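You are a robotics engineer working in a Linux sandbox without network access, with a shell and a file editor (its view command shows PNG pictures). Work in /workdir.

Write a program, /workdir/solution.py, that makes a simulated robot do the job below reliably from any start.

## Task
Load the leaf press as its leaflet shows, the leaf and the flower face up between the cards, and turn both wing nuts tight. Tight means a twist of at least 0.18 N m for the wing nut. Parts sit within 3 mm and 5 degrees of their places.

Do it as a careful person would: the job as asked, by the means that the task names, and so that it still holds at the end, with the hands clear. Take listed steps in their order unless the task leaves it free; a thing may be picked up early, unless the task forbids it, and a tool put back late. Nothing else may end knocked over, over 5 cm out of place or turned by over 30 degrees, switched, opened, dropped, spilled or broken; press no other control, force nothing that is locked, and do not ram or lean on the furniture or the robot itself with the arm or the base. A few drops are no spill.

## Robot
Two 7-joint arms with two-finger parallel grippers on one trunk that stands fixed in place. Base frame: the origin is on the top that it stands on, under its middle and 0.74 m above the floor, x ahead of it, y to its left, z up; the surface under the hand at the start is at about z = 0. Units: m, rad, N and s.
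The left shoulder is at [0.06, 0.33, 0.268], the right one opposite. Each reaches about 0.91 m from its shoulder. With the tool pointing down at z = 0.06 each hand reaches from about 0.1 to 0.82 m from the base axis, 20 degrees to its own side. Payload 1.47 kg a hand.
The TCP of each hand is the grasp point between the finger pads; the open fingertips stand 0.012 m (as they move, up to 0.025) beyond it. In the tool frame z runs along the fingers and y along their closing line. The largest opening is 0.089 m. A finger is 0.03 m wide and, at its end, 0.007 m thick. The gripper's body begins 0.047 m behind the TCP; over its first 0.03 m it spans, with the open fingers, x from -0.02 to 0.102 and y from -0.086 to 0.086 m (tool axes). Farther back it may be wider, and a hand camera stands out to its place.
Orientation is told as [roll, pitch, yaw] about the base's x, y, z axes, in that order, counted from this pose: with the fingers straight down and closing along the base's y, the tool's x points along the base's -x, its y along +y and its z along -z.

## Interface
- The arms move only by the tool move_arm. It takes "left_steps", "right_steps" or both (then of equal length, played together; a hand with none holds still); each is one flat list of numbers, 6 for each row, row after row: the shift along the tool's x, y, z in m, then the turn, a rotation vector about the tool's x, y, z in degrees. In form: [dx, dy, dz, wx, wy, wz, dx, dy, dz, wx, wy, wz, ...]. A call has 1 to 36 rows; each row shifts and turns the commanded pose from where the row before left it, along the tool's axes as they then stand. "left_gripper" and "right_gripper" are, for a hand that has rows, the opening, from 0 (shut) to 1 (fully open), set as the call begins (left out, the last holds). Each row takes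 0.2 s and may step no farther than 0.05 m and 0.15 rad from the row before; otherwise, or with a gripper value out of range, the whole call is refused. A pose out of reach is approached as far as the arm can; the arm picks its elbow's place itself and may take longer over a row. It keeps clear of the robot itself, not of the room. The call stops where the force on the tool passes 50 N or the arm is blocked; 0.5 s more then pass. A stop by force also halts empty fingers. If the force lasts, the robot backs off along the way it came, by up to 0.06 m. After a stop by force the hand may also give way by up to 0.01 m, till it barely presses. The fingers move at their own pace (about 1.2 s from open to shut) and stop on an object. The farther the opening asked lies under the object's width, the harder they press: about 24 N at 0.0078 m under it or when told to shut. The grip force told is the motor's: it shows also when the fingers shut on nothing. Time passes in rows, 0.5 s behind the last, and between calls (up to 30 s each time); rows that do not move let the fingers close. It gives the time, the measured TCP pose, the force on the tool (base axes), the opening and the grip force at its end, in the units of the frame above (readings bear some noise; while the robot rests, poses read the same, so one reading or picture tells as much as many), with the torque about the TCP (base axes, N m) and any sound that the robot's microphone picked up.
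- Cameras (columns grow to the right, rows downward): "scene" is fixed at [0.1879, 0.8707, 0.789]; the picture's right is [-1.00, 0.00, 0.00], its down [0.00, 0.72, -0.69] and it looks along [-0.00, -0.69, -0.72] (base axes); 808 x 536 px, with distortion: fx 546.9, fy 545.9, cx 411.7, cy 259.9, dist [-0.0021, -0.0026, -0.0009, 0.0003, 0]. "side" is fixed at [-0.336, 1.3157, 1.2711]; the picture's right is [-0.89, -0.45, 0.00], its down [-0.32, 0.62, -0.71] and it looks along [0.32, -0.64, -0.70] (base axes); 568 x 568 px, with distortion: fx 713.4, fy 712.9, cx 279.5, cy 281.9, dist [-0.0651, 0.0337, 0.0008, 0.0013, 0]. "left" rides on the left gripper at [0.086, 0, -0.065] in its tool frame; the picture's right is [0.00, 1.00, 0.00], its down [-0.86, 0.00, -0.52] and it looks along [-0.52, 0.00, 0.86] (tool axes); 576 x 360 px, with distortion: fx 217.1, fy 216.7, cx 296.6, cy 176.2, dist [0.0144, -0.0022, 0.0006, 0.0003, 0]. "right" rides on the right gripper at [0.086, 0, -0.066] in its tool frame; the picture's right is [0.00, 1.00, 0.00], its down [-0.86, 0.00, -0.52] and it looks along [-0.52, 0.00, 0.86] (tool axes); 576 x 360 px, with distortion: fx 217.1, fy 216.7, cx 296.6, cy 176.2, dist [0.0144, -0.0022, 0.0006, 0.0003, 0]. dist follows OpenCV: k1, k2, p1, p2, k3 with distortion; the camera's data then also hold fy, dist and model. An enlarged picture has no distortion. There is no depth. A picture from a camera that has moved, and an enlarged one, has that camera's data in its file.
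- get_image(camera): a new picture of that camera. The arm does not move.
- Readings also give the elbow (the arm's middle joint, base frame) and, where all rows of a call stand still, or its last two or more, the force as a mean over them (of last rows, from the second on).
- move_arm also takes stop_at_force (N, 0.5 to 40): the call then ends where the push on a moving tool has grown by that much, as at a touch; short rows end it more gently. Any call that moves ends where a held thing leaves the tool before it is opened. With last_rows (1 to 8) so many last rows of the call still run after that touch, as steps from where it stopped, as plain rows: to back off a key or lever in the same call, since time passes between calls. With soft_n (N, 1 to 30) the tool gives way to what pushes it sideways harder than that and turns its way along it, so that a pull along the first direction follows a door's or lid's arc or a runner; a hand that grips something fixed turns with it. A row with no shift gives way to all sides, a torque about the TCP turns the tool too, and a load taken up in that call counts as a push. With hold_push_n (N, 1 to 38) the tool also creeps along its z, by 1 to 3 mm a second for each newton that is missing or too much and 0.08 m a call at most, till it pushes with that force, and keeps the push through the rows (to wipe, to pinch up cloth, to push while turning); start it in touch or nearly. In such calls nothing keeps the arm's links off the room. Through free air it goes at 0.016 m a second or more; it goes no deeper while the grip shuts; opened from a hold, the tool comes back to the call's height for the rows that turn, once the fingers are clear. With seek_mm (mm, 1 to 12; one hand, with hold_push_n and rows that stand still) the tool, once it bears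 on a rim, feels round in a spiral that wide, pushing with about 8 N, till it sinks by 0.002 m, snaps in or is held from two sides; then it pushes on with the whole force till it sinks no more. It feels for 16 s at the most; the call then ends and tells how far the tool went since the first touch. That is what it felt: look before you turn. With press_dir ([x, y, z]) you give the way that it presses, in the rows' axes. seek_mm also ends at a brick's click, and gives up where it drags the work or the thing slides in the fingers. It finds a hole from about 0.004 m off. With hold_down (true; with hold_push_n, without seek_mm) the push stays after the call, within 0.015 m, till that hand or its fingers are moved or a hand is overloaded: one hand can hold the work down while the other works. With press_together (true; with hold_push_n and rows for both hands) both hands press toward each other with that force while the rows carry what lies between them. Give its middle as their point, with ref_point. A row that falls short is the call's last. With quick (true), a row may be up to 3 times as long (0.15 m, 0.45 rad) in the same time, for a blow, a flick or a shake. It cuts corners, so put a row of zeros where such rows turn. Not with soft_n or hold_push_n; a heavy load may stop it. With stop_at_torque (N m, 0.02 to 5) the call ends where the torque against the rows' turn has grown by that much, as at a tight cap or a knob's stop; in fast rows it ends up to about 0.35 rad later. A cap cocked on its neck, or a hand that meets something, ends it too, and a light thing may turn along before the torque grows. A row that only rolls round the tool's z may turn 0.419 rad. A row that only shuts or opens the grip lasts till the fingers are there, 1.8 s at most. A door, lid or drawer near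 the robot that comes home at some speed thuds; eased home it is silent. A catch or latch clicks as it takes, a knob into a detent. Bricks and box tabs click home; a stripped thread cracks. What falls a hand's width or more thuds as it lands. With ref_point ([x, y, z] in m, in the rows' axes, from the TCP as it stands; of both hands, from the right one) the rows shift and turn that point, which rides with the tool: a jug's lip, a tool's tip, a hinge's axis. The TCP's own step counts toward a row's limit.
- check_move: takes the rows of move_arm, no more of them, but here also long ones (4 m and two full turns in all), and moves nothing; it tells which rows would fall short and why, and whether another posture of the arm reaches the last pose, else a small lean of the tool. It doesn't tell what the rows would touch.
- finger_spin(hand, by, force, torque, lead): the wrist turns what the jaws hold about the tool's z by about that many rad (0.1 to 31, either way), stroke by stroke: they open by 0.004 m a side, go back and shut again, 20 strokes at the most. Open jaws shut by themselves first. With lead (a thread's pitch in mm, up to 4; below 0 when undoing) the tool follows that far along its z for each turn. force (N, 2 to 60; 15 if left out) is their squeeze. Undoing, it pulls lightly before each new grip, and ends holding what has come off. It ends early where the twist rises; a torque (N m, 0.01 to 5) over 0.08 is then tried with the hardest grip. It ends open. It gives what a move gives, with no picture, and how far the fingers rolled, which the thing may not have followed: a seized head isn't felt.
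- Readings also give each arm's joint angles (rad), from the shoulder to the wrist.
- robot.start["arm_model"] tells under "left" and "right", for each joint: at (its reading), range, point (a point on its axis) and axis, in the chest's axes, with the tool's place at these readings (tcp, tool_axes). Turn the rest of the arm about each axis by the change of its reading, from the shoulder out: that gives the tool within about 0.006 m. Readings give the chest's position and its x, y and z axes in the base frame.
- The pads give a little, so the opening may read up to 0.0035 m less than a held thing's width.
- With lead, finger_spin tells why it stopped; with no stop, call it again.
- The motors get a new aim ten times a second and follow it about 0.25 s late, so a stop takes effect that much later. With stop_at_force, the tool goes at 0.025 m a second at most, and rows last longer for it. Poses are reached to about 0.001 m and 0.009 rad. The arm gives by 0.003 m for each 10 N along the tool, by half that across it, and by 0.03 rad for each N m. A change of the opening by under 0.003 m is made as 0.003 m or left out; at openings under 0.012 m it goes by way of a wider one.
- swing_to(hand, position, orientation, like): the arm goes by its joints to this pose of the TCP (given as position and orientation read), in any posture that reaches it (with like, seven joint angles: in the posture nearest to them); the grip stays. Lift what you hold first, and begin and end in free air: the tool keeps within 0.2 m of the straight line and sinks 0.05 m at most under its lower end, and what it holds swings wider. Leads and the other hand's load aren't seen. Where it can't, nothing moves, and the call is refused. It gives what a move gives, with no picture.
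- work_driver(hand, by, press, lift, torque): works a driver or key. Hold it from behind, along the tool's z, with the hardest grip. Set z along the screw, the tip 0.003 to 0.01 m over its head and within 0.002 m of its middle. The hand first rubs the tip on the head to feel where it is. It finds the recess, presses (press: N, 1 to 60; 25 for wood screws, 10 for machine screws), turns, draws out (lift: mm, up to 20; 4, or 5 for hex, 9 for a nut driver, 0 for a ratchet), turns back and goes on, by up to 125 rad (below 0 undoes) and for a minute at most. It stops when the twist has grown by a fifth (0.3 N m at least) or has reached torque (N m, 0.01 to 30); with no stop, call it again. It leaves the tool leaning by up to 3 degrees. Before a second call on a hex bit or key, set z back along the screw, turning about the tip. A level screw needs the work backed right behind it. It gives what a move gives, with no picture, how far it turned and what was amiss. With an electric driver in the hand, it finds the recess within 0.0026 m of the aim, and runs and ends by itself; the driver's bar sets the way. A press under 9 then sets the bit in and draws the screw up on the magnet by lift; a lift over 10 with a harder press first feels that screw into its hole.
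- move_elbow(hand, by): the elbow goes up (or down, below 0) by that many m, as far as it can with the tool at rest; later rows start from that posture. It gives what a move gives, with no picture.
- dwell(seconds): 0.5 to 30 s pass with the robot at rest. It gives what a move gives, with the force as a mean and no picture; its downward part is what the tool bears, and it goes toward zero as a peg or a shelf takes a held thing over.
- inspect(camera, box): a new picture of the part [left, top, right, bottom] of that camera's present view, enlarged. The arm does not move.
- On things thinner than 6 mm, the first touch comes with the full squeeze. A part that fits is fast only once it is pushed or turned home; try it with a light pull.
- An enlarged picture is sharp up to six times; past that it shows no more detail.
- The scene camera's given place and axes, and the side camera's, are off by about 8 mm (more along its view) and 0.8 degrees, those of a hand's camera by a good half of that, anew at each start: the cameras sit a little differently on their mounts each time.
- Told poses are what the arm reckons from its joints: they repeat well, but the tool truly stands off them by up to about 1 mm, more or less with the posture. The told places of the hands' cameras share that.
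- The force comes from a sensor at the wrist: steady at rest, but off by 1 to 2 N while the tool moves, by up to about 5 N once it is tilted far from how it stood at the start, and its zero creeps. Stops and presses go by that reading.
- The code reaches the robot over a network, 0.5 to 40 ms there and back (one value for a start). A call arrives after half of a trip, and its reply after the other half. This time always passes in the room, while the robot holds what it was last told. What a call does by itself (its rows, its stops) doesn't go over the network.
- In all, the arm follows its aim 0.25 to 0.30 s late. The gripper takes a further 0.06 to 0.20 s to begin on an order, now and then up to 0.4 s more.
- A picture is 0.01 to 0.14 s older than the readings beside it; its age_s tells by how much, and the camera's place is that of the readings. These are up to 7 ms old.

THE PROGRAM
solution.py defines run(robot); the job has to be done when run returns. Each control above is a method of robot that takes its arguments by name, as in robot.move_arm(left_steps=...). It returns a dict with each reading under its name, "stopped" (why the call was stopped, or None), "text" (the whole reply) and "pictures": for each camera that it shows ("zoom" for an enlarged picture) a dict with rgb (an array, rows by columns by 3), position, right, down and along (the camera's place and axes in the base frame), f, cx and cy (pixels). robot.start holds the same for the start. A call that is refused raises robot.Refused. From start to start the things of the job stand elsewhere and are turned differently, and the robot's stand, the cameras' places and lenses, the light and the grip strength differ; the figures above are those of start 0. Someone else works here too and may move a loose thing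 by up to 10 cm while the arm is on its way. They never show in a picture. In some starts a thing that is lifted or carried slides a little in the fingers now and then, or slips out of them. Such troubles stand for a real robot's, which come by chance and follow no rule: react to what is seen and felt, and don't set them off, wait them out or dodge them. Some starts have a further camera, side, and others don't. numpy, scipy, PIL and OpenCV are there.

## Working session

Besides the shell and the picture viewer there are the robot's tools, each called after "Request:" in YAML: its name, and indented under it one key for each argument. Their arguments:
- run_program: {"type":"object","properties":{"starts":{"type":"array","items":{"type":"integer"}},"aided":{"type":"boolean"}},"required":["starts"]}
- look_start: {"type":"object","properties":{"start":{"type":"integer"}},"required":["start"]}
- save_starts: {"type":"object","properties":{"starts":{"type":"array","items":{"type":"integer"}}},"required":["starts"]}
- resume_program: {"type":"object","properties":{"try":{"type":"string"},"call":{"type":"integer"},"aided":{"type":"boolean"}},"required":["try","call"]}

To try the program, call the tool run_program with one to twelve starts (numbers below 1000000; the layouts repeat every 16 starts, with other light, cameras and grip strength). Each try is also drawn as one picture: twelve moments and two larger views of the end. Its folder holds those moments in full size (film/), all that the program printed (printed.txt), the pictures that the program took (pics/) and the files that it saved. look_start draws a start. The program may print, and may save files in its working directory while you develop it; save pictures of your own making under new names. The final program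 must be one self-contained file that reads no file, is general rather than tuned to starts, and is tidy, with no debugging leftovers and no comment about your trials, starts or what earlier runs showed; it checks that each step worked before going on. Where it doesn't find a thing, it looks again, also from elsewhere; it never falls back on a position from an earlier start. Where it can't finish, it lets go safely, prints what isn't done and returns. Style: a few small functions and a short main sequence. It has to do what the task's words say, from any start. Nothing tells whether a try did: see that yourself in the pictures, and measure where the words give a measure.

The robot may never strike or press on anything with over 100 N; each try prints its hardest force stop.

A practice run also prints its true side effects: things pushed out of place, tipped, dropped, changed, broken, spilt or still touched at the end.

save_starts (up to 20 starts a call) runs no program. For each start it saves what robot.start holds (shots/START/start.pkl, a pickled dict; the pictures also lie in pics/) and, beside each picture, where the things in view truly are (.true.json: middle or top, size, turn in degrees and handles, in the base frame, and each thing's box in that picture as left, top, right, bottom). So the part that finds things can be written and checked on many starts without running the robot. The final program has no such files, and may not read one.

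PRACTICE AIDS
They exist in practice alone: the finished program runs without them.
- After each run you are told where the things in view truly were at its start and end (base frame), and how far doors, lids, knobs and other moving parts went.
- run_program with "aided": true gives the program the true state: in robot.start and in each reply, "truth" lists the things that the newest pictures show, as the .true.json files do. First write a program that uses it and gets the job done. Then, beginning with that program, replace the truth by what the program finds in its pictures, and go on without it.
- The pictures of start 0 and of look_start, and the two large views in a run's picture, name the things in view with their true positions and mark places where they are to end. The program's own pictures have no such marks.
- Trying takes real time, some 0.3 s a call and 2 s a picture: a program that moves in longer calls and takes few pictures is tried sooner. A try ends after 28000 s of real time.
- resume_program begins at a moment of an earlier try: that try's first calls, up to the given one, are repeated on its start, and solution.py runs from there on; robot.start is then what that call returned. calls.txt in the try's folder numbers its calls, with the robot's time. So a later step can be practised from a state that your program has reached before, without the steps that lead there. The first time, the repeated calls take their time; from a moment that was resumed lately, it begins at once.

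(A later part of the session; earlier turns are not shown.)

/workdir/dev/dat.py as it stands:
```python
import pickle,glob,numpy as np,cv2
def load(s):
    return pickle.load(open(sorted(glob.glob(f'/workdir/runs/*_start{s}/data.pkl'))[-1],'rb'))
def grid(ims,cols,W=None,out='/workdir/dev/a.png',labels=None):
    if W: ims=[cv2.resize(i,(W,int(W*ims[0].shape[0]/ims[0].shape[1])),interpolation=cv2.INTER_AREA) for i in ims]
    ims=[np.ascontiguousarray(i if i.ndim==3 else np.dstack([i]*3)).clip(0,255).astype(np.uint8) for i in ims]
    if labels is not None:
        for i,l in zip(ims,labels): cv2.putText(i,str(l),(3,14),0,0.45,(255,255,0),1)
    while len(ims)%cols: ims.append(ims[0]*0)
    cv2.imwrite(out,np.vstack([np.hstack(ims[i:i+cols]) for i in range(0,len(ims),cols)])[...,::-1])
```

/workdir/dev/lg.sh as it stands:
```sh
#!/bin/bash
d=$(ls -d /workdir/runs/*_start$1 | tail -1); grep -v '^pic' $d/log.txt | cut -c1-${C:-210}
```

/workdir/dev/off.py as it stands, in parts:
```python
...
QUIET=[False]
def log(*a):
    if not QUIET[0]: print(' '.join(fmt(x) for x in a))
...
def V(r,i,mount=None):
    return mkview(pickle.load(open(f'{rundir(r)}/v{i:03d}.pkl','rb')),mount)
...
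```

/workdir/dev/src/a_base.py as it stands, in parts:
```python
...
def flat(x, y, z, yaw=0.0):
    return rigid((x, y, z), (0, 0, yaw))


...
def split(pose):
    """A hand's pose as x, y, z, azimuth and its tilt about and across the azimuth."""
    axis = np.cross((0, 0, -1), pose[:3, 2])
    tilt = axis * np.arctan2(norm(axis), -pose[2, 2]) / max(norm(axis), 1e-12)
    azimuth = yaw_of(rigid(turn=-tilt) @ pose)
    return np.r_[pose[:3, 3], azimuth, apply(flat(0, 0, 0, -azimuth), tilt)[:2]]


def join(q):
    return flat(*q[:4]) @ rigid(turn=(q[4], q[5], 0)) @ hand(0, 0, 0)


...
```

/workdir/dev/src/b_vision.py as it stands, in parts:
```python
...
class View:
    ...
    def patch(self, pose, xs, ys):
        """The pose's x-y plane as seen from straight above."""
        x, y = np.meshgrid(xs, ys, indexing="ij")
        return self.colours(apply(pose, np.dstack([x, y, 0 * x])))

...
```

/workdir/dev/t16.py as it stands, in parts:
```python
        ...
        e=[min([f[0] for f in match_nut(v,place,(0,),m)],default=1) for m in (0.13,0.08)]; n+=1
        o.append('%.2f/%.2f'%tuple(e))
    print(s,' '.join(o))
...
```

```bash
cd /workdir; C=200 dev/lg.sh 53 | sed -n '/DONE layer 2/,$p' | head -90
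```

```text
DONE layer 2 (leaf) 132.5 265.7
choose take layer 3 right 0.02406 [ 0.27    0.1049  0.032   0.0524 -0.      0.    ]
stud 0.9789 -0.1 0.1
press 0.8839 [ 0.192  -0.1667] -21.17 -0.09036
lying card 1 [0.2702 0.1038 0.0181] 2.088 [ 0.0218 -0.    ]
took 0.056 16.7 0 [-0.1 0 0.3]
 * 293.8 right [ 0.2701  0.104   0.0632  0.0346 -0.      0.002 ] [0.1 0.1 -0.1] elb 0.533 stopped in row 3 (right hand): the held thing left the tool; the commanded pose is now the measured one []
survey [[card 268 190 17 3] [card 273 98 17 3] [flower 275 18 17 3] [board 300 328 17 81] [nut 347 -225 0 0] [nut 411 -132 0 0] [base 188 -165 15 -21]] [ 0.508  -0.2438]
choose take layer 3 right 0.02574 [ 0.2725  0.0977  0.032  -3.0892 -0.      0.    ]
stud 0.9891 5.2 -1.3
press 0.9018 [ 0.1926 -0.1666] -21.2 0.2311
lying card 1 [0.2706 0.0991 0.0179] 1.794 [-0.1327  0.    ]
took 0.056 16.1 0 [0 0 -0.1]
hole 0.9234 -0.3 -0.1
in hand 0.9286 [ 0.0009  0.1074 -0.1478] [ 0.0025  0.1433 -0.0818]
 * 416.5 right [ 0.1926 -0.1666  0.0446  2.7666  0.005  -0.002 ] [-0.2 0.2 0.8] elb 0.5449 stopped in row 27 (right hand): the force on the tool changed by as much as was asked; the commanded pose now
lowered 0.00346 [-0.2 0.2 0.8] [-0.01 0.02 0.01]
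choose check layer 3 right 0.00671 [ 0.1926 -0.1666  0.15   -0.3701 -0.     -0.    ]
stud 0.9908 -0.4 -0.2
press 0.8839 [ 0.1922 -0.1667] -21.27 -0.1175
check card 0.9196 [0.8072 0.1684 1.3304]
DONE layer 3 (card) 343.1 430.3
choose take layer 4 right 0.00672 [ 0.275   0.0177  0.032   0.0524 -0.      0.    ]
stud 0.9846 -0 0.1
press 0.8839 [ 0.1922 -0.1666] -21.24 -0.07922
lying flower 1 [0.2737 0.0182 0.017 ] 2.1 [-0.0076  0.    ]
took 0.056 16.3 0 [0.1 0.2 0.2]
hole 0.981 -0.3 -0
in hand 0.85 [-0.0036 -0.73   -0.0518] [-0.0039 -0.6128 -0.8372]
 * 465.1 right [ 0.1931 -0.1666  0.0477 -0.3686 -0.004   0.005 ] [0.2 0.4 0.2] elb 0.544 stopped in row 24 (right hand): the force on the tool changed by as much as was asked; the commanded pose now l
lowered 0.003527 [0.2 0.4 0.2] [-0.06 0.01 0.01]
choose check layer 4 right 0.006719 [ 0.1922 -0.1666  0.15   -0.3707 -0.     -0.    ]
stud 0.9806 -0.2 0.1
press 0.9107 [ 0.192  -0.1666] -21.19 -0.113
check flower 0.9821 [0.3621 0.2158 0.7953]
DONE layer 4 (flower) 343.1 471.3
choose take layer 5 right 0.02693 [ 0.2375  0.1886  0.032   0.0524 -0.      0.    ]
choose shift the card right 0.02393 [ 0.2375  0.1886  0.032   0.0524 -0.      0.    ]
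lying card 0.9889 [0.2671 0.19   0.0179] 2.049 [0.1483 0.    ]
took 0.056 16.2 0 [-0.2 0 0]
choose take layer 5 right 0.006721 [ 0.27    0.1049  0.033   0.0524 -0.      0.    ]
stud 0.9829 0.3 -0.1
press 0.875 [ 0.1923 -0.1668] -21.14 -0.1657
lying card 1 [0.2686 0.1045 0.0183] 2.827 [ 0.0164 -0.    ]
took 0.056 16.1 0 [0 0.2 0.1]
 * 537.3 right [ 0.2251 -0.1669  0.0865 -0.3736 -0.003  -0.005 ] [-0.2 0 0] elb 0.5349 stopped in row 14 (right hand): the held thing left the tool; the commanded pose is now the measured one []
survey [[board 303 327 17 81] [nut 350 -228 0 0] [nut 411 -134 0 0] [base 185 -170 15 -24]] [ 0.508  -0.2438]
choose check layer 5 right 0.006994 [ 0.185  -0.1702  0.15   -0.4189 -0.     -0.    ]
 * 613.1 right [ 0.1849 -0.1711  0.1479 -0.4206  0.002  -0.009 ] [-0.1 0.4 -0.2] elb 0.3151  []
stud 0.985 8.8 7.8
press 0.6514 [ 0.1922 -0.1663] -21.2 0.08064
check flower 0.875 [ 0.0793  0.0429 -2.257 ]
survey [[board 300 328 17 81] [nut 350 -220 0 0] [nut 411 -134 0 0] [base 183 -172 15 -21]] [ 0.508  -0.2438]
choose check layer 5 right 0.008136 [ 0.1825 -0.1723  0.15    2.7751 -0.      0.    ]
stud 0.9887 10.2 5.9
press 0.7143 [ 0.1926 -0.1666] -21.16 0.3153
check flower 0.875 [-0.0608 -0.1799 -3.1852]
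survey [[board 303 327 17 81] [nut 347 -221 0 0] [nut 401 -137 0 0] [base 183 -168 15 -24]] [ 0.508  -0.2438]
choose check layer 5 left 0.01033 [ 0.1825 -0.1676  0.15   -0.4189 -0.     -0.    ]
stud 0.9757 12 5.4
press 0.6699 [ 0.1927 -0.1666] -20.82 0.1156
check flower 0.8661 [ 0.0875  0.2042 -2.0273]
survey [[board 300 331 17 -96] [nut 351 -229 0 0] [nut 411 -134 0 0] [base 185 -171 15 -24]] [ 0.508  -0.2438]
choose check layer 5 right 0.011 [ 0.185  -0.1706  0.15   -0.4189 -0.     -0.    ]
 * 855.5 right [ 0.1847 -0.1707  0.1499 -0.4166  0.002  -0.002 ] [0.1 0 0.2] elb 0.3159  []
stud 0.9882 8.6 8
press 0.6571 [ 0.192  -0.1665] -21.16 0.06134
check flower 0.7857 [ 0.1056  0.0871 -2.0186]
```

```bash
cd /workdir; C=230 dev/lg.sh 54 | sed -n '/DONE wing nut 1/,$p' | head -90; grep -n '^pic' runs/030_start54/log.txt | tail -3
```

```text
DONE wing nut 1 858.9 266.9
choose look at a nut left 0.001617 [ 0.3794  0.1504  0.1    -0.7854 -0.      0.    ]
nut 0.02645 [0.4353 0.1068 0.007 ] 127.5 [-0.7933 -0.6088  0.    ]
choose stand a nut up left 0.0177 [ 0.4175  0.0931  0.026  -2.487  -0.      0.    ]
nut 0.01109 [0.4357 0.1079 0.007 ] 127.9 [-0.789  -0.6143  0.    ]
took 0.0328 16.7 0 [-0.1 -0.1 -0.1]
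 * 891.2 left [ 0.3139  0.0946  0.1109 -2.4786  0.004  -0.002 ] [-0.1 -0.1 -0.4] elb 0.565 stopped in row 7 (left hand): the held thing left the tool; the commanded pose is now the measured one []
survey [[nut 404 68 0 0] [base 230 67 15 3]] [0.5    0.1599]
choose look at a nut right 0.002735 [ 0.4035 -0.0002  0.1     1.5708 -0.      0.    ]
nut 0.05287 [0.4095 0.0635 0.007 ] 46.2 [-0.7218  0.6921  0.    ]
choose stand a nut up right 0.02609 [ 0.3933  0.0791  0.026   2.3772 -0.      0.    ]
nut 0.0352 [0.4097 0.0631 0.007 ] 45.22 [-0.7098  0.7044  0.    ]
 * 987.4 right [ 0.3948  0.0792  0.0294  2.3586 -0.      0.004 ] [0.2 0.1 0.6] elb 0.5021 stopped in row 1 (right hand): the held thing left the tool; the commanded pose is now the measured one []
survey [[nut 402 68 0 0] [base 230 67 15 3]] [0.5    0.1599]
choose look at a nut left 0.004649 [ 0.402   0.1362  0.1    -1.5708 -0.      0.    ]
nut 0.01551 [0.4081 0.0626 0.007 ] 54.33 [-0.8124  0.583   0.    ]
choose stand a nut up right 0.0285 [ 0.3898  0.0757  0.026   2.5191 -0.      0.    ]
nut 0.02701 [0.4079 0.0628 0.007 ] 51.29 [-0.7803  0.6254  0.    ]
 * 1136 right [ 0.392   0.0781  0.0296  2.4646  0.002  -0.    ] [0.6 0.9 2.3] elb 0.503 stopped in row 1 (right hand): the held thing left the tool; the commanded pose is now the measured one []
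survey [[nut 401 65 0 0] [base 230 68 15 3]] [0.5    0.1599]
choose look at a nut left 0.004625 [ 0.4005  0.133   0.1    -1.5708 -0.      0.    ]
nut 0.01124 [0.4072 0.0617 0.007 ] 56.22 [-0.8312  0.556   0.    ]
choose stand a nut up right 0.02858 [ 0.3885  0.0742  0.026   2.552  -0.      0.    ]
nut 0.02938 [0.4073 0.0616 0.007 ] 53.02 [-0.7988  0.6016  0.    ]
 * 1276 right [ 0.3911  0.0772  0.0321  2.4976 -0.003   0.005 ] [-0.4 0.3 0.1] elb 0.5051 stopped in row 1 (right hand): the held thing left the tool; the commanded pose is now the measured one []
survey [[nut 399 64 0 0] [base 228 67 15 3]] [0.5    0.1599]
choose look at a nut right 0.005232 [ 0.4471  0.0155  0.1     2.3562 -0.      0.    ]
nut 0.03688 [0.4062 0.0606 0.007 ] 56.56 [-0.8345  0.551   0.    ]
choose stand a nut up right 0.03057 [ 0.3874  0.073   0.026   2.558  -0.      0.    ]
nut 0.03296 [0.4065 0.0606 0.007 ] 57.04 [-0.839   0.5441  0.    ]
 * 1388 right [ 0.3888  0.0741  0.0313  2.5656 -0.003   0.004 ] [-0.1 0.6 0.2] elb 0.5059 stopped in row 1 (right hand): the held thing left the tool; the commanded pose is now the measured one []
survey [[nut 396 62 0 0] [base 230 67 15 3]] [0.5    0.1599]
choose look at a nut right 0.005167 [ 0.4441  0.0143  0.1     2.3562 -0.      0.    ]
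nut 0.03772 [0.4051 0.0587 0.007 ] 58.73 [-0.8548  0.519   0.    ]
choose stand a nut up right 0.0351 [ 0.3858  0.0704  0.026   2.5959 -0.      0.    ]
nut 0.03332 [0.4049 0.0586 0.007 ] 58.99 [-0.857   0.5153  0.    ]
took 0.0275 1.8 0 [-0.5 -0.4 4.8]
258:pic 99
261:pic 100
264:pic 101
```

View /workdir/runs/030_start53/film.png

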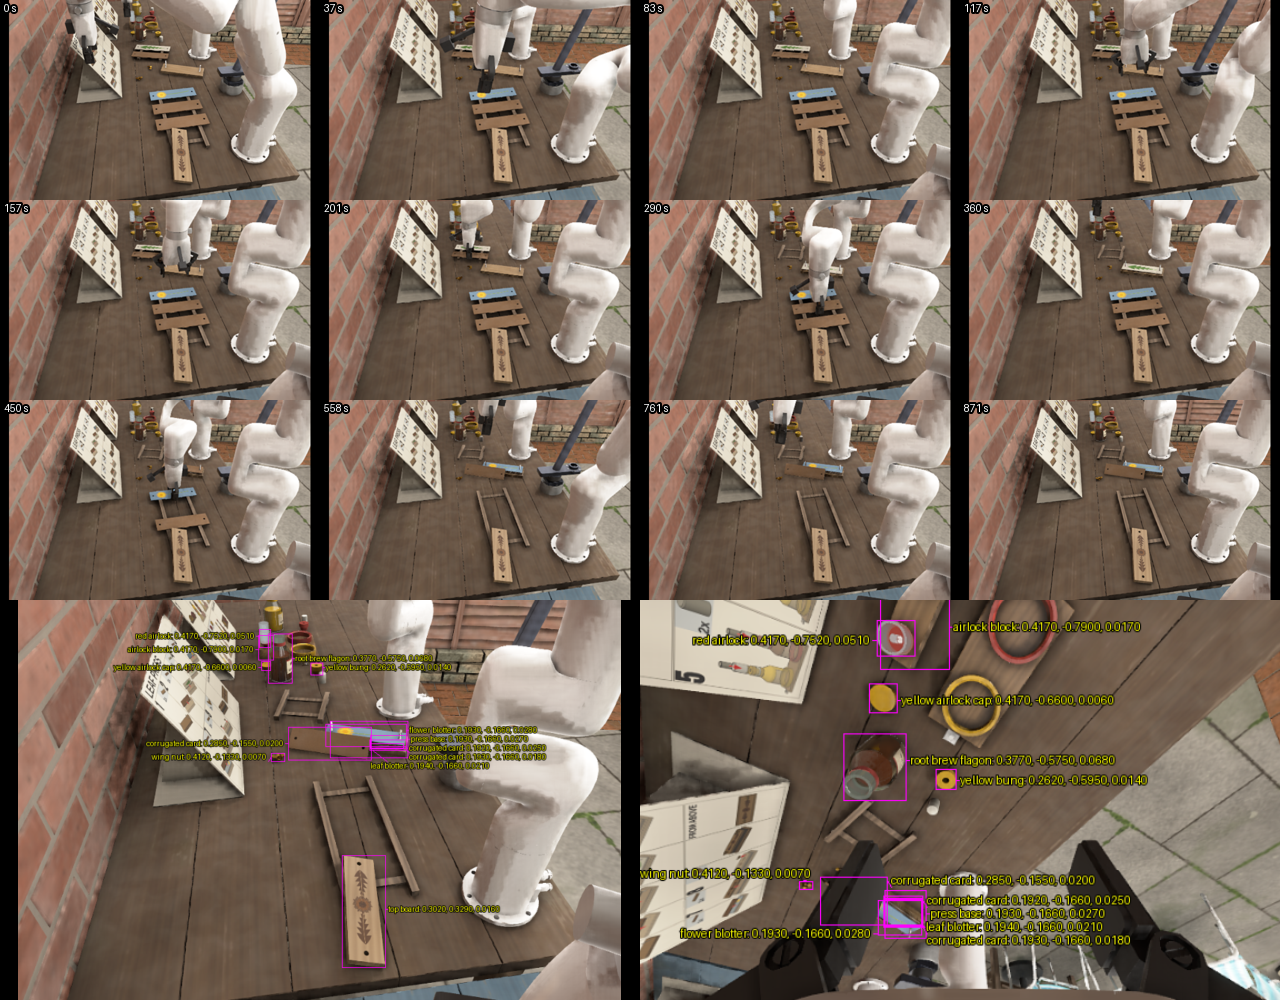

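```bash
cd /workdir; awk '$0 ~ /(9[6-9][0-9])\./' runs/030_start54/calls.txt | cut -c1-260 | head -30; head -3 runs/030_start54/calls.txt | cut -c1-200; ls runs/030_start54 | grep -v pkl; grep -n -A1 '^pic' runs/030_start54/log.txt | grep -B1 'nut 0.0' | tail -32 | cut -c1-100
```

```text
653 963.3 s move_arm
654 964.9 s swing_to
655 966.2 s move_arm
656 966.3 s inspect
657 967.1 s check_move
658 967.1 s check_move
659 967.1 s check_move
660 967.2 s check_move
661 971.5 s move_arm
662 972.9 s move_arm
663 972.9 s inspect
664 975.3 s move_arm
665 976.8 s move_arm
666 979.4 s move_arm
667 980.5 s move_arm
668 985.1 s move_arm
669 987.4 s move_arm
670 989.2 s move_arm
671 990.7 s move_arm
672 999.3 s move_arm
1 5.6 s move_arm
2 7.3 s swing_to
3 8.5 s move_arm
calls.txt
film
film.png
log.txt
pics
printed.txt
solution.py
193:pic 61
194-nut 0.01109 [0.4357 0.1079 0.007 ] 127.9 [-0.789  -0.6143  0.    ]
--
205:pic 68
206-nut 0.05287 [0.4095 0.0635 0.007 ] 46.2 [-0.7218  0.6921  0.    ]
--
208:pic 69
209-nut 0.0352 [0.4097 0.0631 0.007 ] 45.22 [-0.7098  0.7044  0.    ]
--
219:pic 76
220-nut 0.01551 [0.4081 0.0626 0.007 ] 54.33 [-0.8124  0.583   0.    ]
--
222:pic 77
223-nut 0.02701 [0.4079 0.0628 0.007 ] 51.29 [-0.7803  0.6254  0.    ]
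--
233:pic 84
234-nut 0.01124 [0.4072 0.0617 0.007 ] 56.22 [-0.8312  0.556   0.    ]
--
236:pic 85
237-nut 0.02938 [0.4073 0.0616 0.007 ] 53.02 [-0.7988  0.6016  0.    ]
--
247:pic 92
248-nut 0.03688 [0.4062 0.0606 0.007 ] 56.56 [-0.8345  0.551   0.    ]
--
250:pic 93
251-nut 0.03296 [0.4065 0.0606 0.007 ] 57.04 [-0.839   0.5441  0.    ]
--
261:pic 100
262-nut 0.03772 [0.4051 0.0587 0.007 ] 58.73 [-0.8548  0.519   0.    ]
--
264:pic 101
265-nut 0.03332 [0.4049 0.0586 0.007 ] 58.99 [-0.857   0.5153  0.    ]
```

```bash
cd /workdir; cat dev/off.py; cat dev/src/m_t.py; for s in 48 50; do C=200 dev/lg.sh $s | grep -B3 -A7 'left the tool'; done; C=220 dev/lg.sh 52 | grep -B6 -A16 'out of reach'
```

```text
import sys,glob,pickle,types,numpy as np,cv2
sys.path.insert(0,'/workdir/dev')
src=''.join(open(f'/workdir/dev/src/{n}.py').read() for n in ('a_base','b_vision','c_arm','d_job'))
try: src+=open('/workdir/dev/src/e_nuts.py').read()
except FileNotFoundError: pass
np.set_printoptions(precision=4,suppress=True,linewidth=200)
def fmt(a):
    if isinstance(a,(float,np.floating)): return '%.4g'%a
    if isinstance(a,(list,tuple)): return '['+' '.join(fmt(x) for x in a)+']'
    return str(a)
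QUIET=[False]
def log(*a):
    if not QUIET[0]: print(' '.join(fmt(x) for x in a))
exec(compile(src,'src','exec'))
from dat import grid
def rundir(r): 
    return sorted(glob.glob(f'/workdir/runs/*_start{r}' if isinstance(r,int) else f'/workdir/runs/{r}*'))[-1]
def mkview(d,mount=None):
    v=View.__new__(View); v.rgb=d['rgb'].astype(np.float32); v.focal=d['f']; v.centre=np.array(d['c']); v.tool=d['tool']
    v.arm=types.SimpleNamespace(mount=d['mount'] if mount is None else mount,side=d['side']); return v
def V(r,i,mount=None):
    return mkview(pickle.load(open(f'{rundir(r)}/v{i:03d}.pkl','rb')),mount)
def pix(v,pts):
    s=apply(inv(v.camera),pts); return v.focal*s[...,:2]/s[...,2:]+v.centre
def draw(v,pose,size,im=None,col=(255,0,0)):
    im=v.rgb.astype(np.uint8).copy() if im is None else im
    p=pix(v,apply(pose,[(a*size[0]/2,b*size[1]/2,0) for a,b in((1,1),(1,-1),(-1,-1),(-1,1))]))
    cv2.polylines(im,[np.round(p*16).astype(np.int32)],True,col,1,cv2.LINE_AA,4); return im
MOUNTS=pickle.load(open('/workdir/dev/mounts.pkl','rb'))
def oldview(p,s,cal=True):
    m=inv(p['tool'])@camera_pose(p)
    return mkview(dict(rgb=p['rgb'],f=p['f'],c=(p['cx'],p['cy']),tool=p['tool'],mount=m@MOUNTS[s,p['side']] if cal else m,side=p['side']))
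def truths(d):
    seen={}
    for k,l in d.items():
        for p in (sum(l,[]) if k=='cal' else l):
            for t in p['truth']: seen[t['name'],round(t['centre'][0],2),round(t['centre'][1],2)]=t
    return list(seen.values())
NAMES={'press base':'base','corrugated card':'card','leaf blotter':'leaf','flower blotter':'flower','top board':'board','wing nut':'nut'}
if __name__=='__main__':
    r=sys.argv[1]; r=int(r) if r.isdigit() and (len(r)!=3 or r[0]!='0') else r
    ids=[]
    for a in sys.argv[3:]:
        lo,_,hi=a.partition('-'); ids+=range(int(lo),int(hi or lo)+1)
    cols=int(sys.argv[2]); grid([V(r,i).rgb for i in ids],cols,min(1500//cols,760),labels=ids)


def run(robot):
    bench = restore(robot, '/workdir/runs/027_start7/cp_6_1.pkl')
    for a in bench.arms: a.aim = a.pose()
    arm = bench.arms[1]; arm.parked = False; bench.arms[0].parked = True
    above = join(np.r_[split(arm.pose())[:4], 0, 0])
    log(split(above))
    for dx, dy in [(0, 0), (1, 0), (-1, 0), (0, 1), (0, -1), (2, 0), (-2, 0), (0, 2), (0, -2), (3, 0), (-3, 0), (0, 3), (0, -3), (0, 0)]:
        arm.go(flat(0, 0, 0.012) @ above); arm.go(overlook(bench.stud(-1), split(above)[3]))
        sight_stud(bench, arm, -1, 0.012)
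        goal = hand(*bench.stud(-1), split(above)[3]) @ flat(-0.0004 + dx / 1000, dy / 1000, -0.0362 - 0.004)
        arm.go(flat(0, 0, 0.01) @ goal); arm.settle(goal)
        e = (inv(goal) @ arm.pose())[:2, 3] * 1e3 + (dx, dy)
        arm.feel((0, 0, -0.010), 3, 0.001)
        s1 = goal[2, 3] - arm.pose()[2, 3] - 0.004; f1 = arm.read('contact_force')
        arm.follow([arm.aim] * 6, hold_push_n=9)
        s2 = goal[2, 3] - arm.pose()[2, 3] - 0.004; f2 = arm.read('contact_force')
        arm.follow([arm.yielding()] * 4, hold_push_n=9)
        s3 = goal[2, 3] - arm.pose()[2, 3] - 0.004
        log(dx, dy, e, 'sunk', s1 * 1e3, s2 * 1e3, s3 * 1e3, f1, f2, arm.read('moment'), TRUTH(arm))
        arm.ease(); arm.rise(0.008); log('   up', arm.read('contact_force'))
choose shift the base right 0.008793 [ 0.215   0.0574  0.0262  0.0524 -0.      0.    ]
lying base 0.9821 [0.2158 0.0572 0.0152] 1.933 [-0.0172  0.    ]
took 0.0722 27.4 0 [0.4 0.2 0.8]
 * 192.9 right [ 0.2149  0.0574  0.0361 -0.3626  0.002  -0.003 ] [-0.4 0.1 1.8] elb 0.5461 stopped in row 15 (right hand): the held thing left the tool; the commanded pose is now the measured one []
survey [[card 285 -125 17 158] [card 328 352 17 20] [card 300 435 17 20] [leaf 255 -208 17 -21] [flower 360 272 17 20] [board 173 522 17 -9] [nut 378 27 0 0] [nut 422 136 0 0] [base 215 58 15 -21]] [ 
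DONE making room 237 263
choose take layer 1 right 0.01266 [ 0.285  -0.1252  0.032  -0.3665 -0.      0.    ]
stud 0.9883 -0.3 -0.7
press 0.9911 [0.2144 0.0564] -20.42 -0.1268
lying card 1 [ 0.2845 -0.1272  0.0181] 159.2 [-0.0793  0.    ]
took 0.0562 26.9 0 [0.1 0.5 0.7]
--
lying board 1 [0.1753 0.5262 0.0243] -6.274 [ 6.9541 -0.1636]
lying board 1 [0.1749 0.5264 0.0241] -6.281 [7.1433 0.0424]
took 0.0562 27.1 0 [-0.1 -0.2 -0.1]
 * 576.7 left [ 0.2901  0.2225  0.0882 -0.2336  0.002  -0.003 ] [0.4 0.2 -0.3] elb 0.5281 stopped in row 14 (left hand): the held thing left the tool; the commanded pose is now the measured one []
survey [[board 285 257 17 -3] [nut 377 27 0 0] [nut 422 134 0 0] [base 215 55 15 -21]] [ 0.508  -0.0461]
choose check layer 6 right 0.00321 [ 0.215   0.0549  0.15   -0.3665 -0.      0.    ]
stud 0.9872 -0.5 2.2
press 0.8839 [0.2141 0.0561] -20.29 -0.193
check card 0.8125 [-1.0504  1.7735 -0.1873]
choose take layer 6 left 0.00708 [ 0.285   0.2574  0.032  -0.0524 -0.      0.    ]
stud 0.9908 -0 0.2
choose shift the base right 0.0197 [ 0.2575 -0.1954  0.0262  0.2618 -0.     -0.    ]
lying base 0.9821 [ 0.2582 -0.1937  0.015 ] 16.86 [-0.1634 -0.    ]
took 0.0721 20.7 0 [-0.5 -0.5 0.7]
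 * 192.6 right [ 0.2381 -0.1654  0.0857 -0.1676  0.      0.007 ] [-0.4 0 0.3] elb 0.543 stopped in row 9 (right hand): the held thing left the tool; the commanded pose is now the measured one []
survey [[card 378 -355 17 171] [card 263 105 17 174] [card 270 188 17 174] [leaf 363 -440 17 -9] [flower 253 15 17 -6] [board 370 350 17 -42] [nut 338 -81 0 0] [nut 396 -141 0 0] [base 243 -168 15 -9]
DONE making room 239.3 263.9
choose take layer 1 right 0.01398 [ 0.3775 -0.3553  0.032  -0.1571 -0.      0.    ]
stud 0.9853 0.8 1.8
press 0.9911 [ 0.2434 -0.1652] -9.526 0.07841
lying card 0.9732 [ 0.378  -0.3548  0.018 ] 171 [0.1109 0.    ]
took 0.0559 20.6 0 [-0.1 0.1 0.3]
--
press 0.875 [ 0.2435 -0.1657] -10.12 -0.1927
lying board 1 [0.369  0.348  0.0129] -42.58 [0.3369 0.    ]
took 0.0559 20.4 0 [0.5 -0.2 0.8]
 * 533.5 left [ 0.2891  0.1101  0.0867 -0.5606  0.005   0.009 ] [0.9 0.8 -0.3] elb 0.5618 stopped in row 11 (left hand): the held thing left the tool; the commanded pose is now the measured one []
survey [[board 285 158 17 -36] [nut 338 -80 0 0] [nut 396 -142 0 0] [base 243 -165 15 -9]] [ 0.516  -0.2564]
choose check layer 6 right 0.005267 [ 0.2425 -0.1654  0.15   -0.1571 -0.      0.    ]
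stud 0.9879 0.4 -0.5
press 0.8929 [ 0.243  -0.1651] -9.528 0.0278
check card 0.8571 [-1.158  -1.9887 -0.0877]
choose take layer 6 right 0.006223 [ 0.285   0.1577  0.032   2.5133 -0.      0.    ]
stud 0.9878 0.3 -0.3
stroke [ 0.1447  0.1457  0.0817 -2.7486] [1.1 1.3 12] 0.02 -0.01 [[[0.23 0.139] 176] [[0.144 0.145] -157]]
stroke [ 0.1437  0.1468  0.0816 -2.7486] [0.3 2.2 14.3] 0.01 -0.01 [[[0.229 0.14] 176] [[0.143 0.147] 23]]
stroke [ 0.1424  0.1466  0.081  -2.7456] [-2.3 1.1 13.2] 0.02 -0.01 [[[0.228 0.14] 176] [[0.143 0.147] -157]]
stroke [ 0.1412  0.1476  0.0817 -2.7536] [-0.3 0.3 11.1] 0.02 -0.01 [[[0.228 0.141] 175] [[0.142 0.147] 22]]
stroke [ 0.1425  0.148   0.0809 -2.7486] [-0.5 -0.5 11] 0.02 -0.01 [[[0.228 0.141] 175] [[0.142 0.148] -157]]
  step 2.743 0.13 [2.3 5.2 11.8] [[[0.227 0.14] 175] [[0.141 0.148] -180]]
 * 1267 left [ 0.1417  0.147   0.0807 -0.0366 -0.009  -0.006 ] [0.1 3.7 21.5] elb 0.4952  [left hand out of reach, approached as far as the arm can: row 2 (row 2: the arm would meet the robot's body; short by 0.0 m and 0
survey [[nut 138 150 45 0] [base 223 142 15 -6]] [0.512  0.0347]
choose look at a stud right 0.0003743 [ 0.137   0.0832  0.114   1.5708 -0.      0.    ]
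nut 0.01055 [0.1387 0.1514 0.045 ] 178 [0. 0. 1.]
stud 0.9968 1.6 0.4
choose take a nut on its stud left 0.09397 [ 0.1387  0.1514  0.0808 -0.0355 -0.     -0.    ]
took 0.0032 25.4 0 [0.1 0.6 0]
  step 2.75 0.32 [-0.7 2.2 13.4] [[[0.226 0.131] 169] [[0.142 0.148] 156]]
  step 2.677 0.31 [-3.9 3.8 25.9] [[[0.226 0.131] 169] [[0.142 0.148] 152]]
  step 2.595 0.34 [-2.1 5.2 26.2] [[[0.226 0.131] 169] [[0.142 0.148] 147]]
stroke [ 0.141   0.1485  0.0805 -0.5816] [-2.1 5.2 26.2] 0.32 -0.02 [[[0.226 0.131] 169] [[0.142 0.148] 147]]
DONE wing nut 2 1396 1358
```

```bash
cd /workdir; python dev/off.py 030_start54 3 61 68 69 77 85 101
```

```text
(no output)
```

View /workdir/dev/a.png

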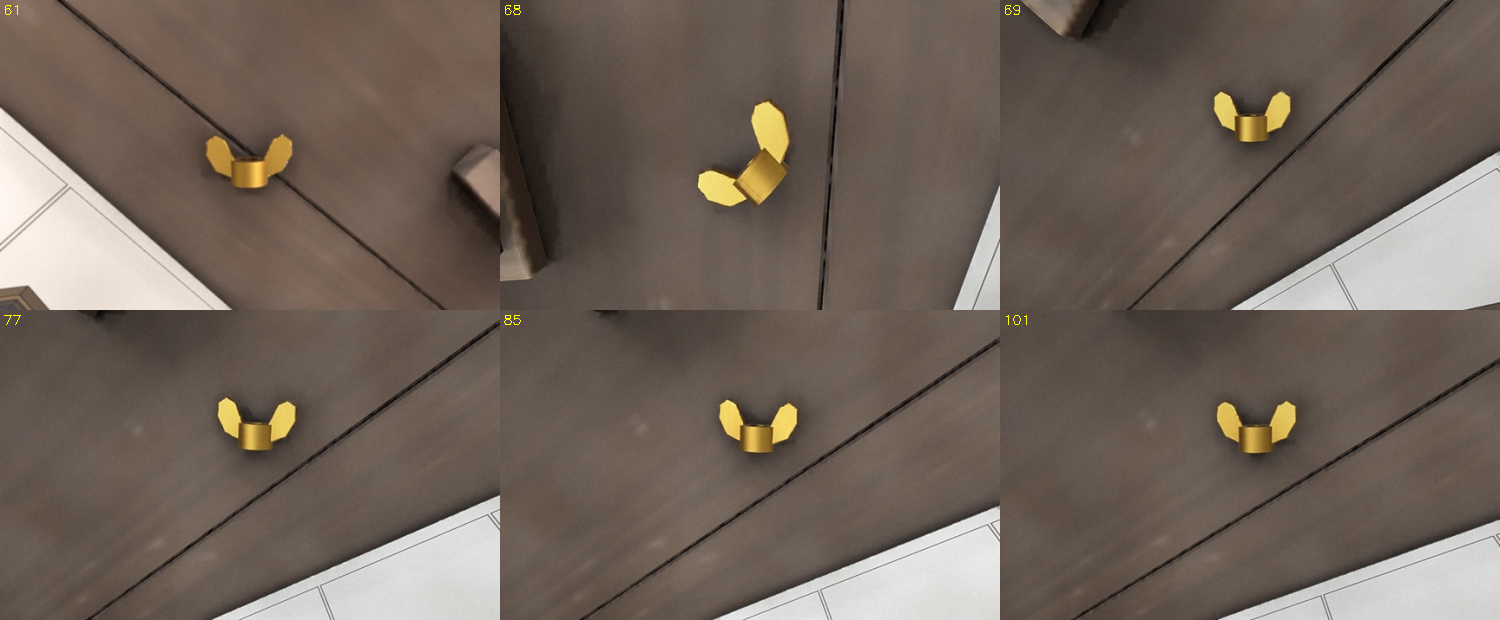

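```bash
cd /workdir; grep -n -A40 '537.3 right' runs/030_start53/log.txt | grep -E 'pic|survey' | cut -c1-30 | tr '\n' ' '; grep -h 'in hand' runs/030_*/log.txt runs/029_*/log.txt | awk '{gsub(/[\[\]]/," "); m=0; for(i=4;i<=6;i++) if(($i<0?-$i:$i)>m) m=($i<0?-$i:$i); r=0; for(i=7;i<=9;i++) if(($i<0?-$i:$i)>r) r=($i<0?-$i:$i); if(m>1.5||r>15) print}';  grep -h '^hole' runs/030_*/log.txt runs/029_*/log.txt | awk '{if($3>1.5||$3<-1.5||$4>1.5||$4<-1.5)print}'
```

```text
134-pic 55 135-pic 56 136-pic 57 137-pic 58 138-pic 59 139-pic 60 140-survey [[board 303 327 17  143-pic 61 144-pic 62 148-pic 63 149-pic 64 150-pic 65 151-pic 66 152-pic 67 153-pic 68 154-survey [[board 300 328 17  156-pic 69 157-pic 70 161-pic 71 162-pic 72 163-pic 73 164-pic 74 165-pic 75 166-pic 76 167-survey [[board 303 327 17  169-pic 77 170-pic 78 in hand 0.9375  -0.0004  0.1237 -2.8084   0.0008 2.5821 1.0558 
in hand 0.875  -0.1975  1.4046 -1.5082    0.036  -1.7679  2.5269 
in hand 0.775  -0.0477  0.483  -2.0777   -0.0367 -7.7733 -2.2065 
in hand 1   0.0001 -0.3636  0.0811    -0.005    3.1938 -18.3857 
in hand 0.9138  -0.0044  0.1288 -5.5299   -0.0004  1.5947  0.281  
```

```bash
cd /workdir; python dev/off.py 030_start53 3 55 58 59 61 69 77; ls runs | grep start0$
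```

```text
005_start0
006_start0
007_start0
014_start0
015_start0
016_start0
017_start0
018_start0
```

View /workdir/dev/a.png

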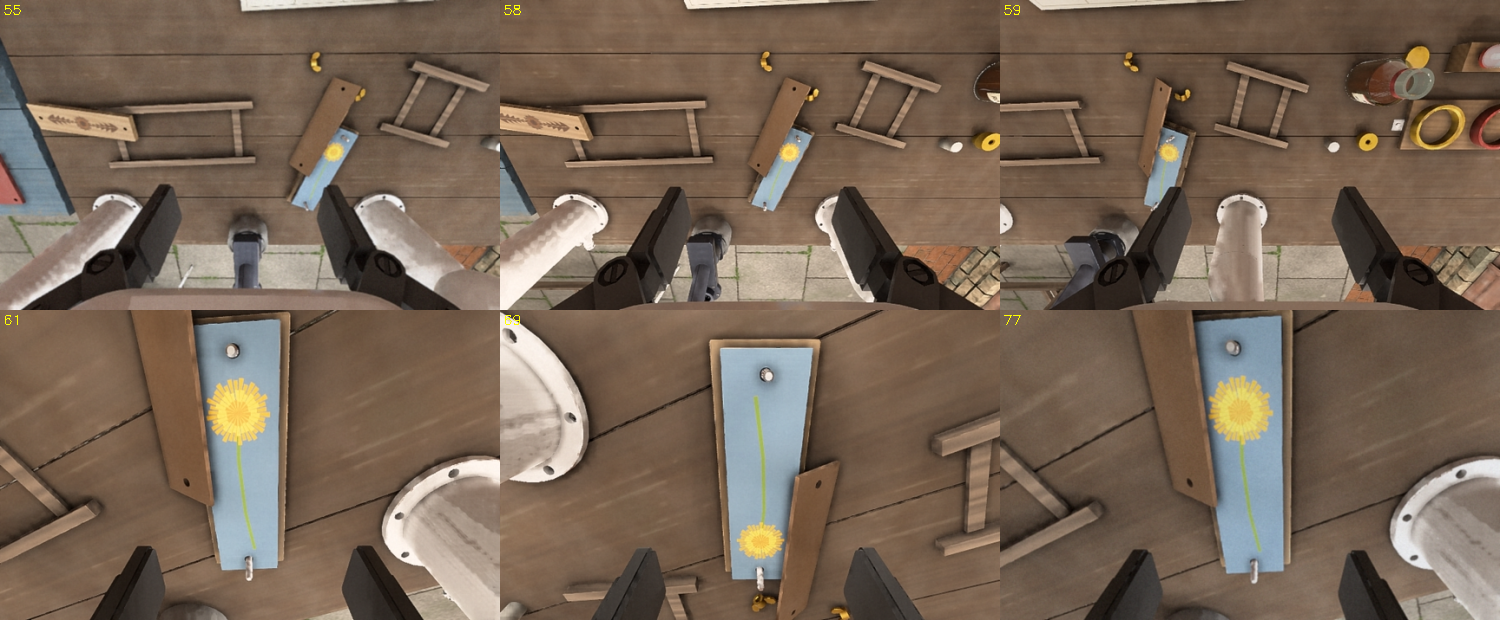

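```bash
cd /workdir/dev; cat > t20.py <<'E'
from off import *
import re
QUIET[0]=True
ims=[]
for r in sorted(glob.glob('/workdir/runs/029_*')+glob.glob('/workdir/runs/030_*')):
    name=r.split('/')[-1]
    cp=pickle.load(open(r+'/cp_0_0.pkl','rb'))
    for i in (0,3):
        v=V(name,i); a=[a for a in cp['arms'] if a['side']==v.arm.side][0]; v.arm.mount=a['mount']
        tab=np.log(np.nanmedian(v.patch(flat(0.3,v.tool[1,3],0),np.linspace(-.15,.15,60),np.linspace(-.3,.3,90)),(0,1))+10)
        out=[]
        for k,p in cp['things']+[('base',cp['press'])]:
            if k=='nut' or abs(p[1,3]-v.tool[1,3])>0.33: continue
            f=v.patch(p,np.linspace(-.07,.07,30),np.array([-.022,-.02,.02,.022]))
            c=np.log(np.nanmedian(f,(0,1))+10)-tab
            out.append('%s %.2f/%.2f/%.2f'%(k,c.mean(),c[0]-c[2],c[0]-c[1]))
        print(name,v.arm.side,'%.2f/%.2f'%(tab.mean(),tab[0]-tab[2]),' '.join(sorted(out)))
for n,i in (('030_start53',58),('030_start53',61),('030_start48',3)):
    v=V(n,i); L=np.log(v.rgb+10); w=L[...,0]-L[...,2]; b=L.mean(2)
    ims+= [v.rgb]+[np.repeat(np.clip(128+400*(x-np.median(x)),0,255)[...,None],3,2) for x in (w, w+0.4*b)]
grid(ims,3,500)
E
python t20.py
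```

```text
029_start32 left 4.69/0.34 base 0.48/0.03/-0.01 card 0.23/0.14/0.07 card 0.26/0.15/0.07 flower 0.59/-0.59/-0.32 leaf 0.75/-0.22/-0.14
029_start32 right 4.68/0.35 base 0.47/0.04/-0.00 card 0.26/0.14/0.07 flower 0.58/-0.59/-0.31 leaf 0.78/-0.23/-0.14
029_start34 left 4.56/0.42 base 0.44/0.08/0.01 board 0.51/0.07/-0.00 card 0.20/0.15/0.07 card 0.26/0.15/0.07 flower 0.53/-0.60/-0.32
029_start34 right 4.58/0.53 base 0.47/0.05/-0.00 card 0.21/0.14/0.06 card 0.23/0.14/0.07 card 0.26/0.13/0.06 flower 0.56/-0.60/-0.33
029_start36 left 4.73/0.31 base 0.51/0.06/-0.00 card 0.25/0.14/0.07 leaf 0.78/-0.24/-0.14
029_start36 right 4.72/0.28 base 0.52/0.07/0.00 card 0.28/0.14/0.06 leaf 0.83/-0.24/-0.14
029_start37 left 4.62/0.34 base 0.52/0.06/-0.00 board 0.53/0.05/-0.00 card 0.24/0.13/0.06 card 0.28/0.14/0.07 flower 0.57/-0.60/-0.33
029_start37 right 4.61/0.39 base 0.52/0.04/-0.00 card 0.22/0.14/0.07 card 0.23/0.14/0.07 card 0.26/0.13/0.06 flower 0.56/-0.60/-0.33
029_start38 left 4.64/0.39 base 0.52/0.03/-0.01 card 0.24/0.13/0.07 card 0.28/0.15/0.07 flower 0.60/-0.60/-0.32 leaf 0.78/-0.22/-0.13
029_start38 right 4.62/0.31 base 0.50/0.04/-0.01 card 0.28/0.14/0.07 flower 0.64/-0.59/-0.32 leaf 0.83/-0.23/-0.14
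029_start42 left 4.60/0.35 base -0.06/-0.00/0.00 board 0.49/0.08/0.00 card 0.19/0.15/0.07 card 0.25/0.14/0.06 flower 0.52/-0.60/-0.32
029_start42 right 4.55/0.40 base 0.23/-0.01/-0.02 card 0.19/0.15/0.06 card 0.23/0.15/0.06 flower 0.56/-0.60/-0.33
030_start48 left 4.53/0.32 base 0.48/0.03/-0.01 card 0.23/0.14/0.07 card 0.26/0.15/0.07 flower 0.59/-0.60/-0.32 leaf 0.75/-0.22/-0.13
030_start48 right 4.56/0.59 base 0.48/0.03/-0.01 card 0.27/0.13/0.06 flower 0.60/-0.59/-0.32 leaf 0.80/-0.23/-0.14
030_start50 left 4.53/0.36 base 0.45/0.08/0.01 board 0.50/0.07/0.01 card 0.21/0.14/0.06 card 0.26/0.13/0.06 flower 0.54/-0.60/-0.32
030_start50 right 4.63/0.35 base 0.46/0.07/0.01 card 0.22/0.13/0.06 card 0.23/0.15/0.07 card 0.26/0.14/0.07 flower 0.56/-0.60/-0.33
030_start52 left 4.76/0.41 base 0.52/0.05/-0.01 card 0.24/0.15/0.07 leaf 0.77/-0.28/-0.19
030_start52 right 4.58/0.35 base 0.52/0.08/0.00 card 0.29/0.14/0.07 leaf 0.84/-0.24/-0.14
030_start53 left 4.60/0.35 base 0.50/0.07/-0.00 board 0.54/0.03/-0.01 card 0.24/0.14/0.07 card 0.29/0.14/0.06 flower 0.55/-0.60/-0.33
030_start53 right 4.61/0.43 base 0.53/0.04/-0.01 card 0.22/0.14/0.06 card 0.23/0.14/0.06 card 0.26/0.14/0.07 flower 0.57/-0.59/-0.33
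030_start54 left 4.64/0.31 base 0.51/0.03/-0.01 card 0.24/0.15/0.07 card 0.28/0.14/0.07 flower 0.60/-0.59/-0.32 leaf 0.78/-0.21/-0.12
030_start54 right 4.52/0.22 base 0.50/0.05/0.00 card 0.28/0.14/0.07 flower 0.63/-0.60/-0.33 leaf 0.83/-0.21/-0.12
030_start58 left 4.50/0.34 base -0.19/0.03/0.02 board 0.49/0.08/0.01 card 0.19/0.15/0.07 card 0.25/0.14/0.07 flower 0.53/-0.60/-0.32
030_start58 right 4.55/0.35 base 0.16/-0.02/-0.01 card 0.18/0.15/0.07 card 0.23/0.14/0.07 flower 0.57/-0.60/-0.32
```

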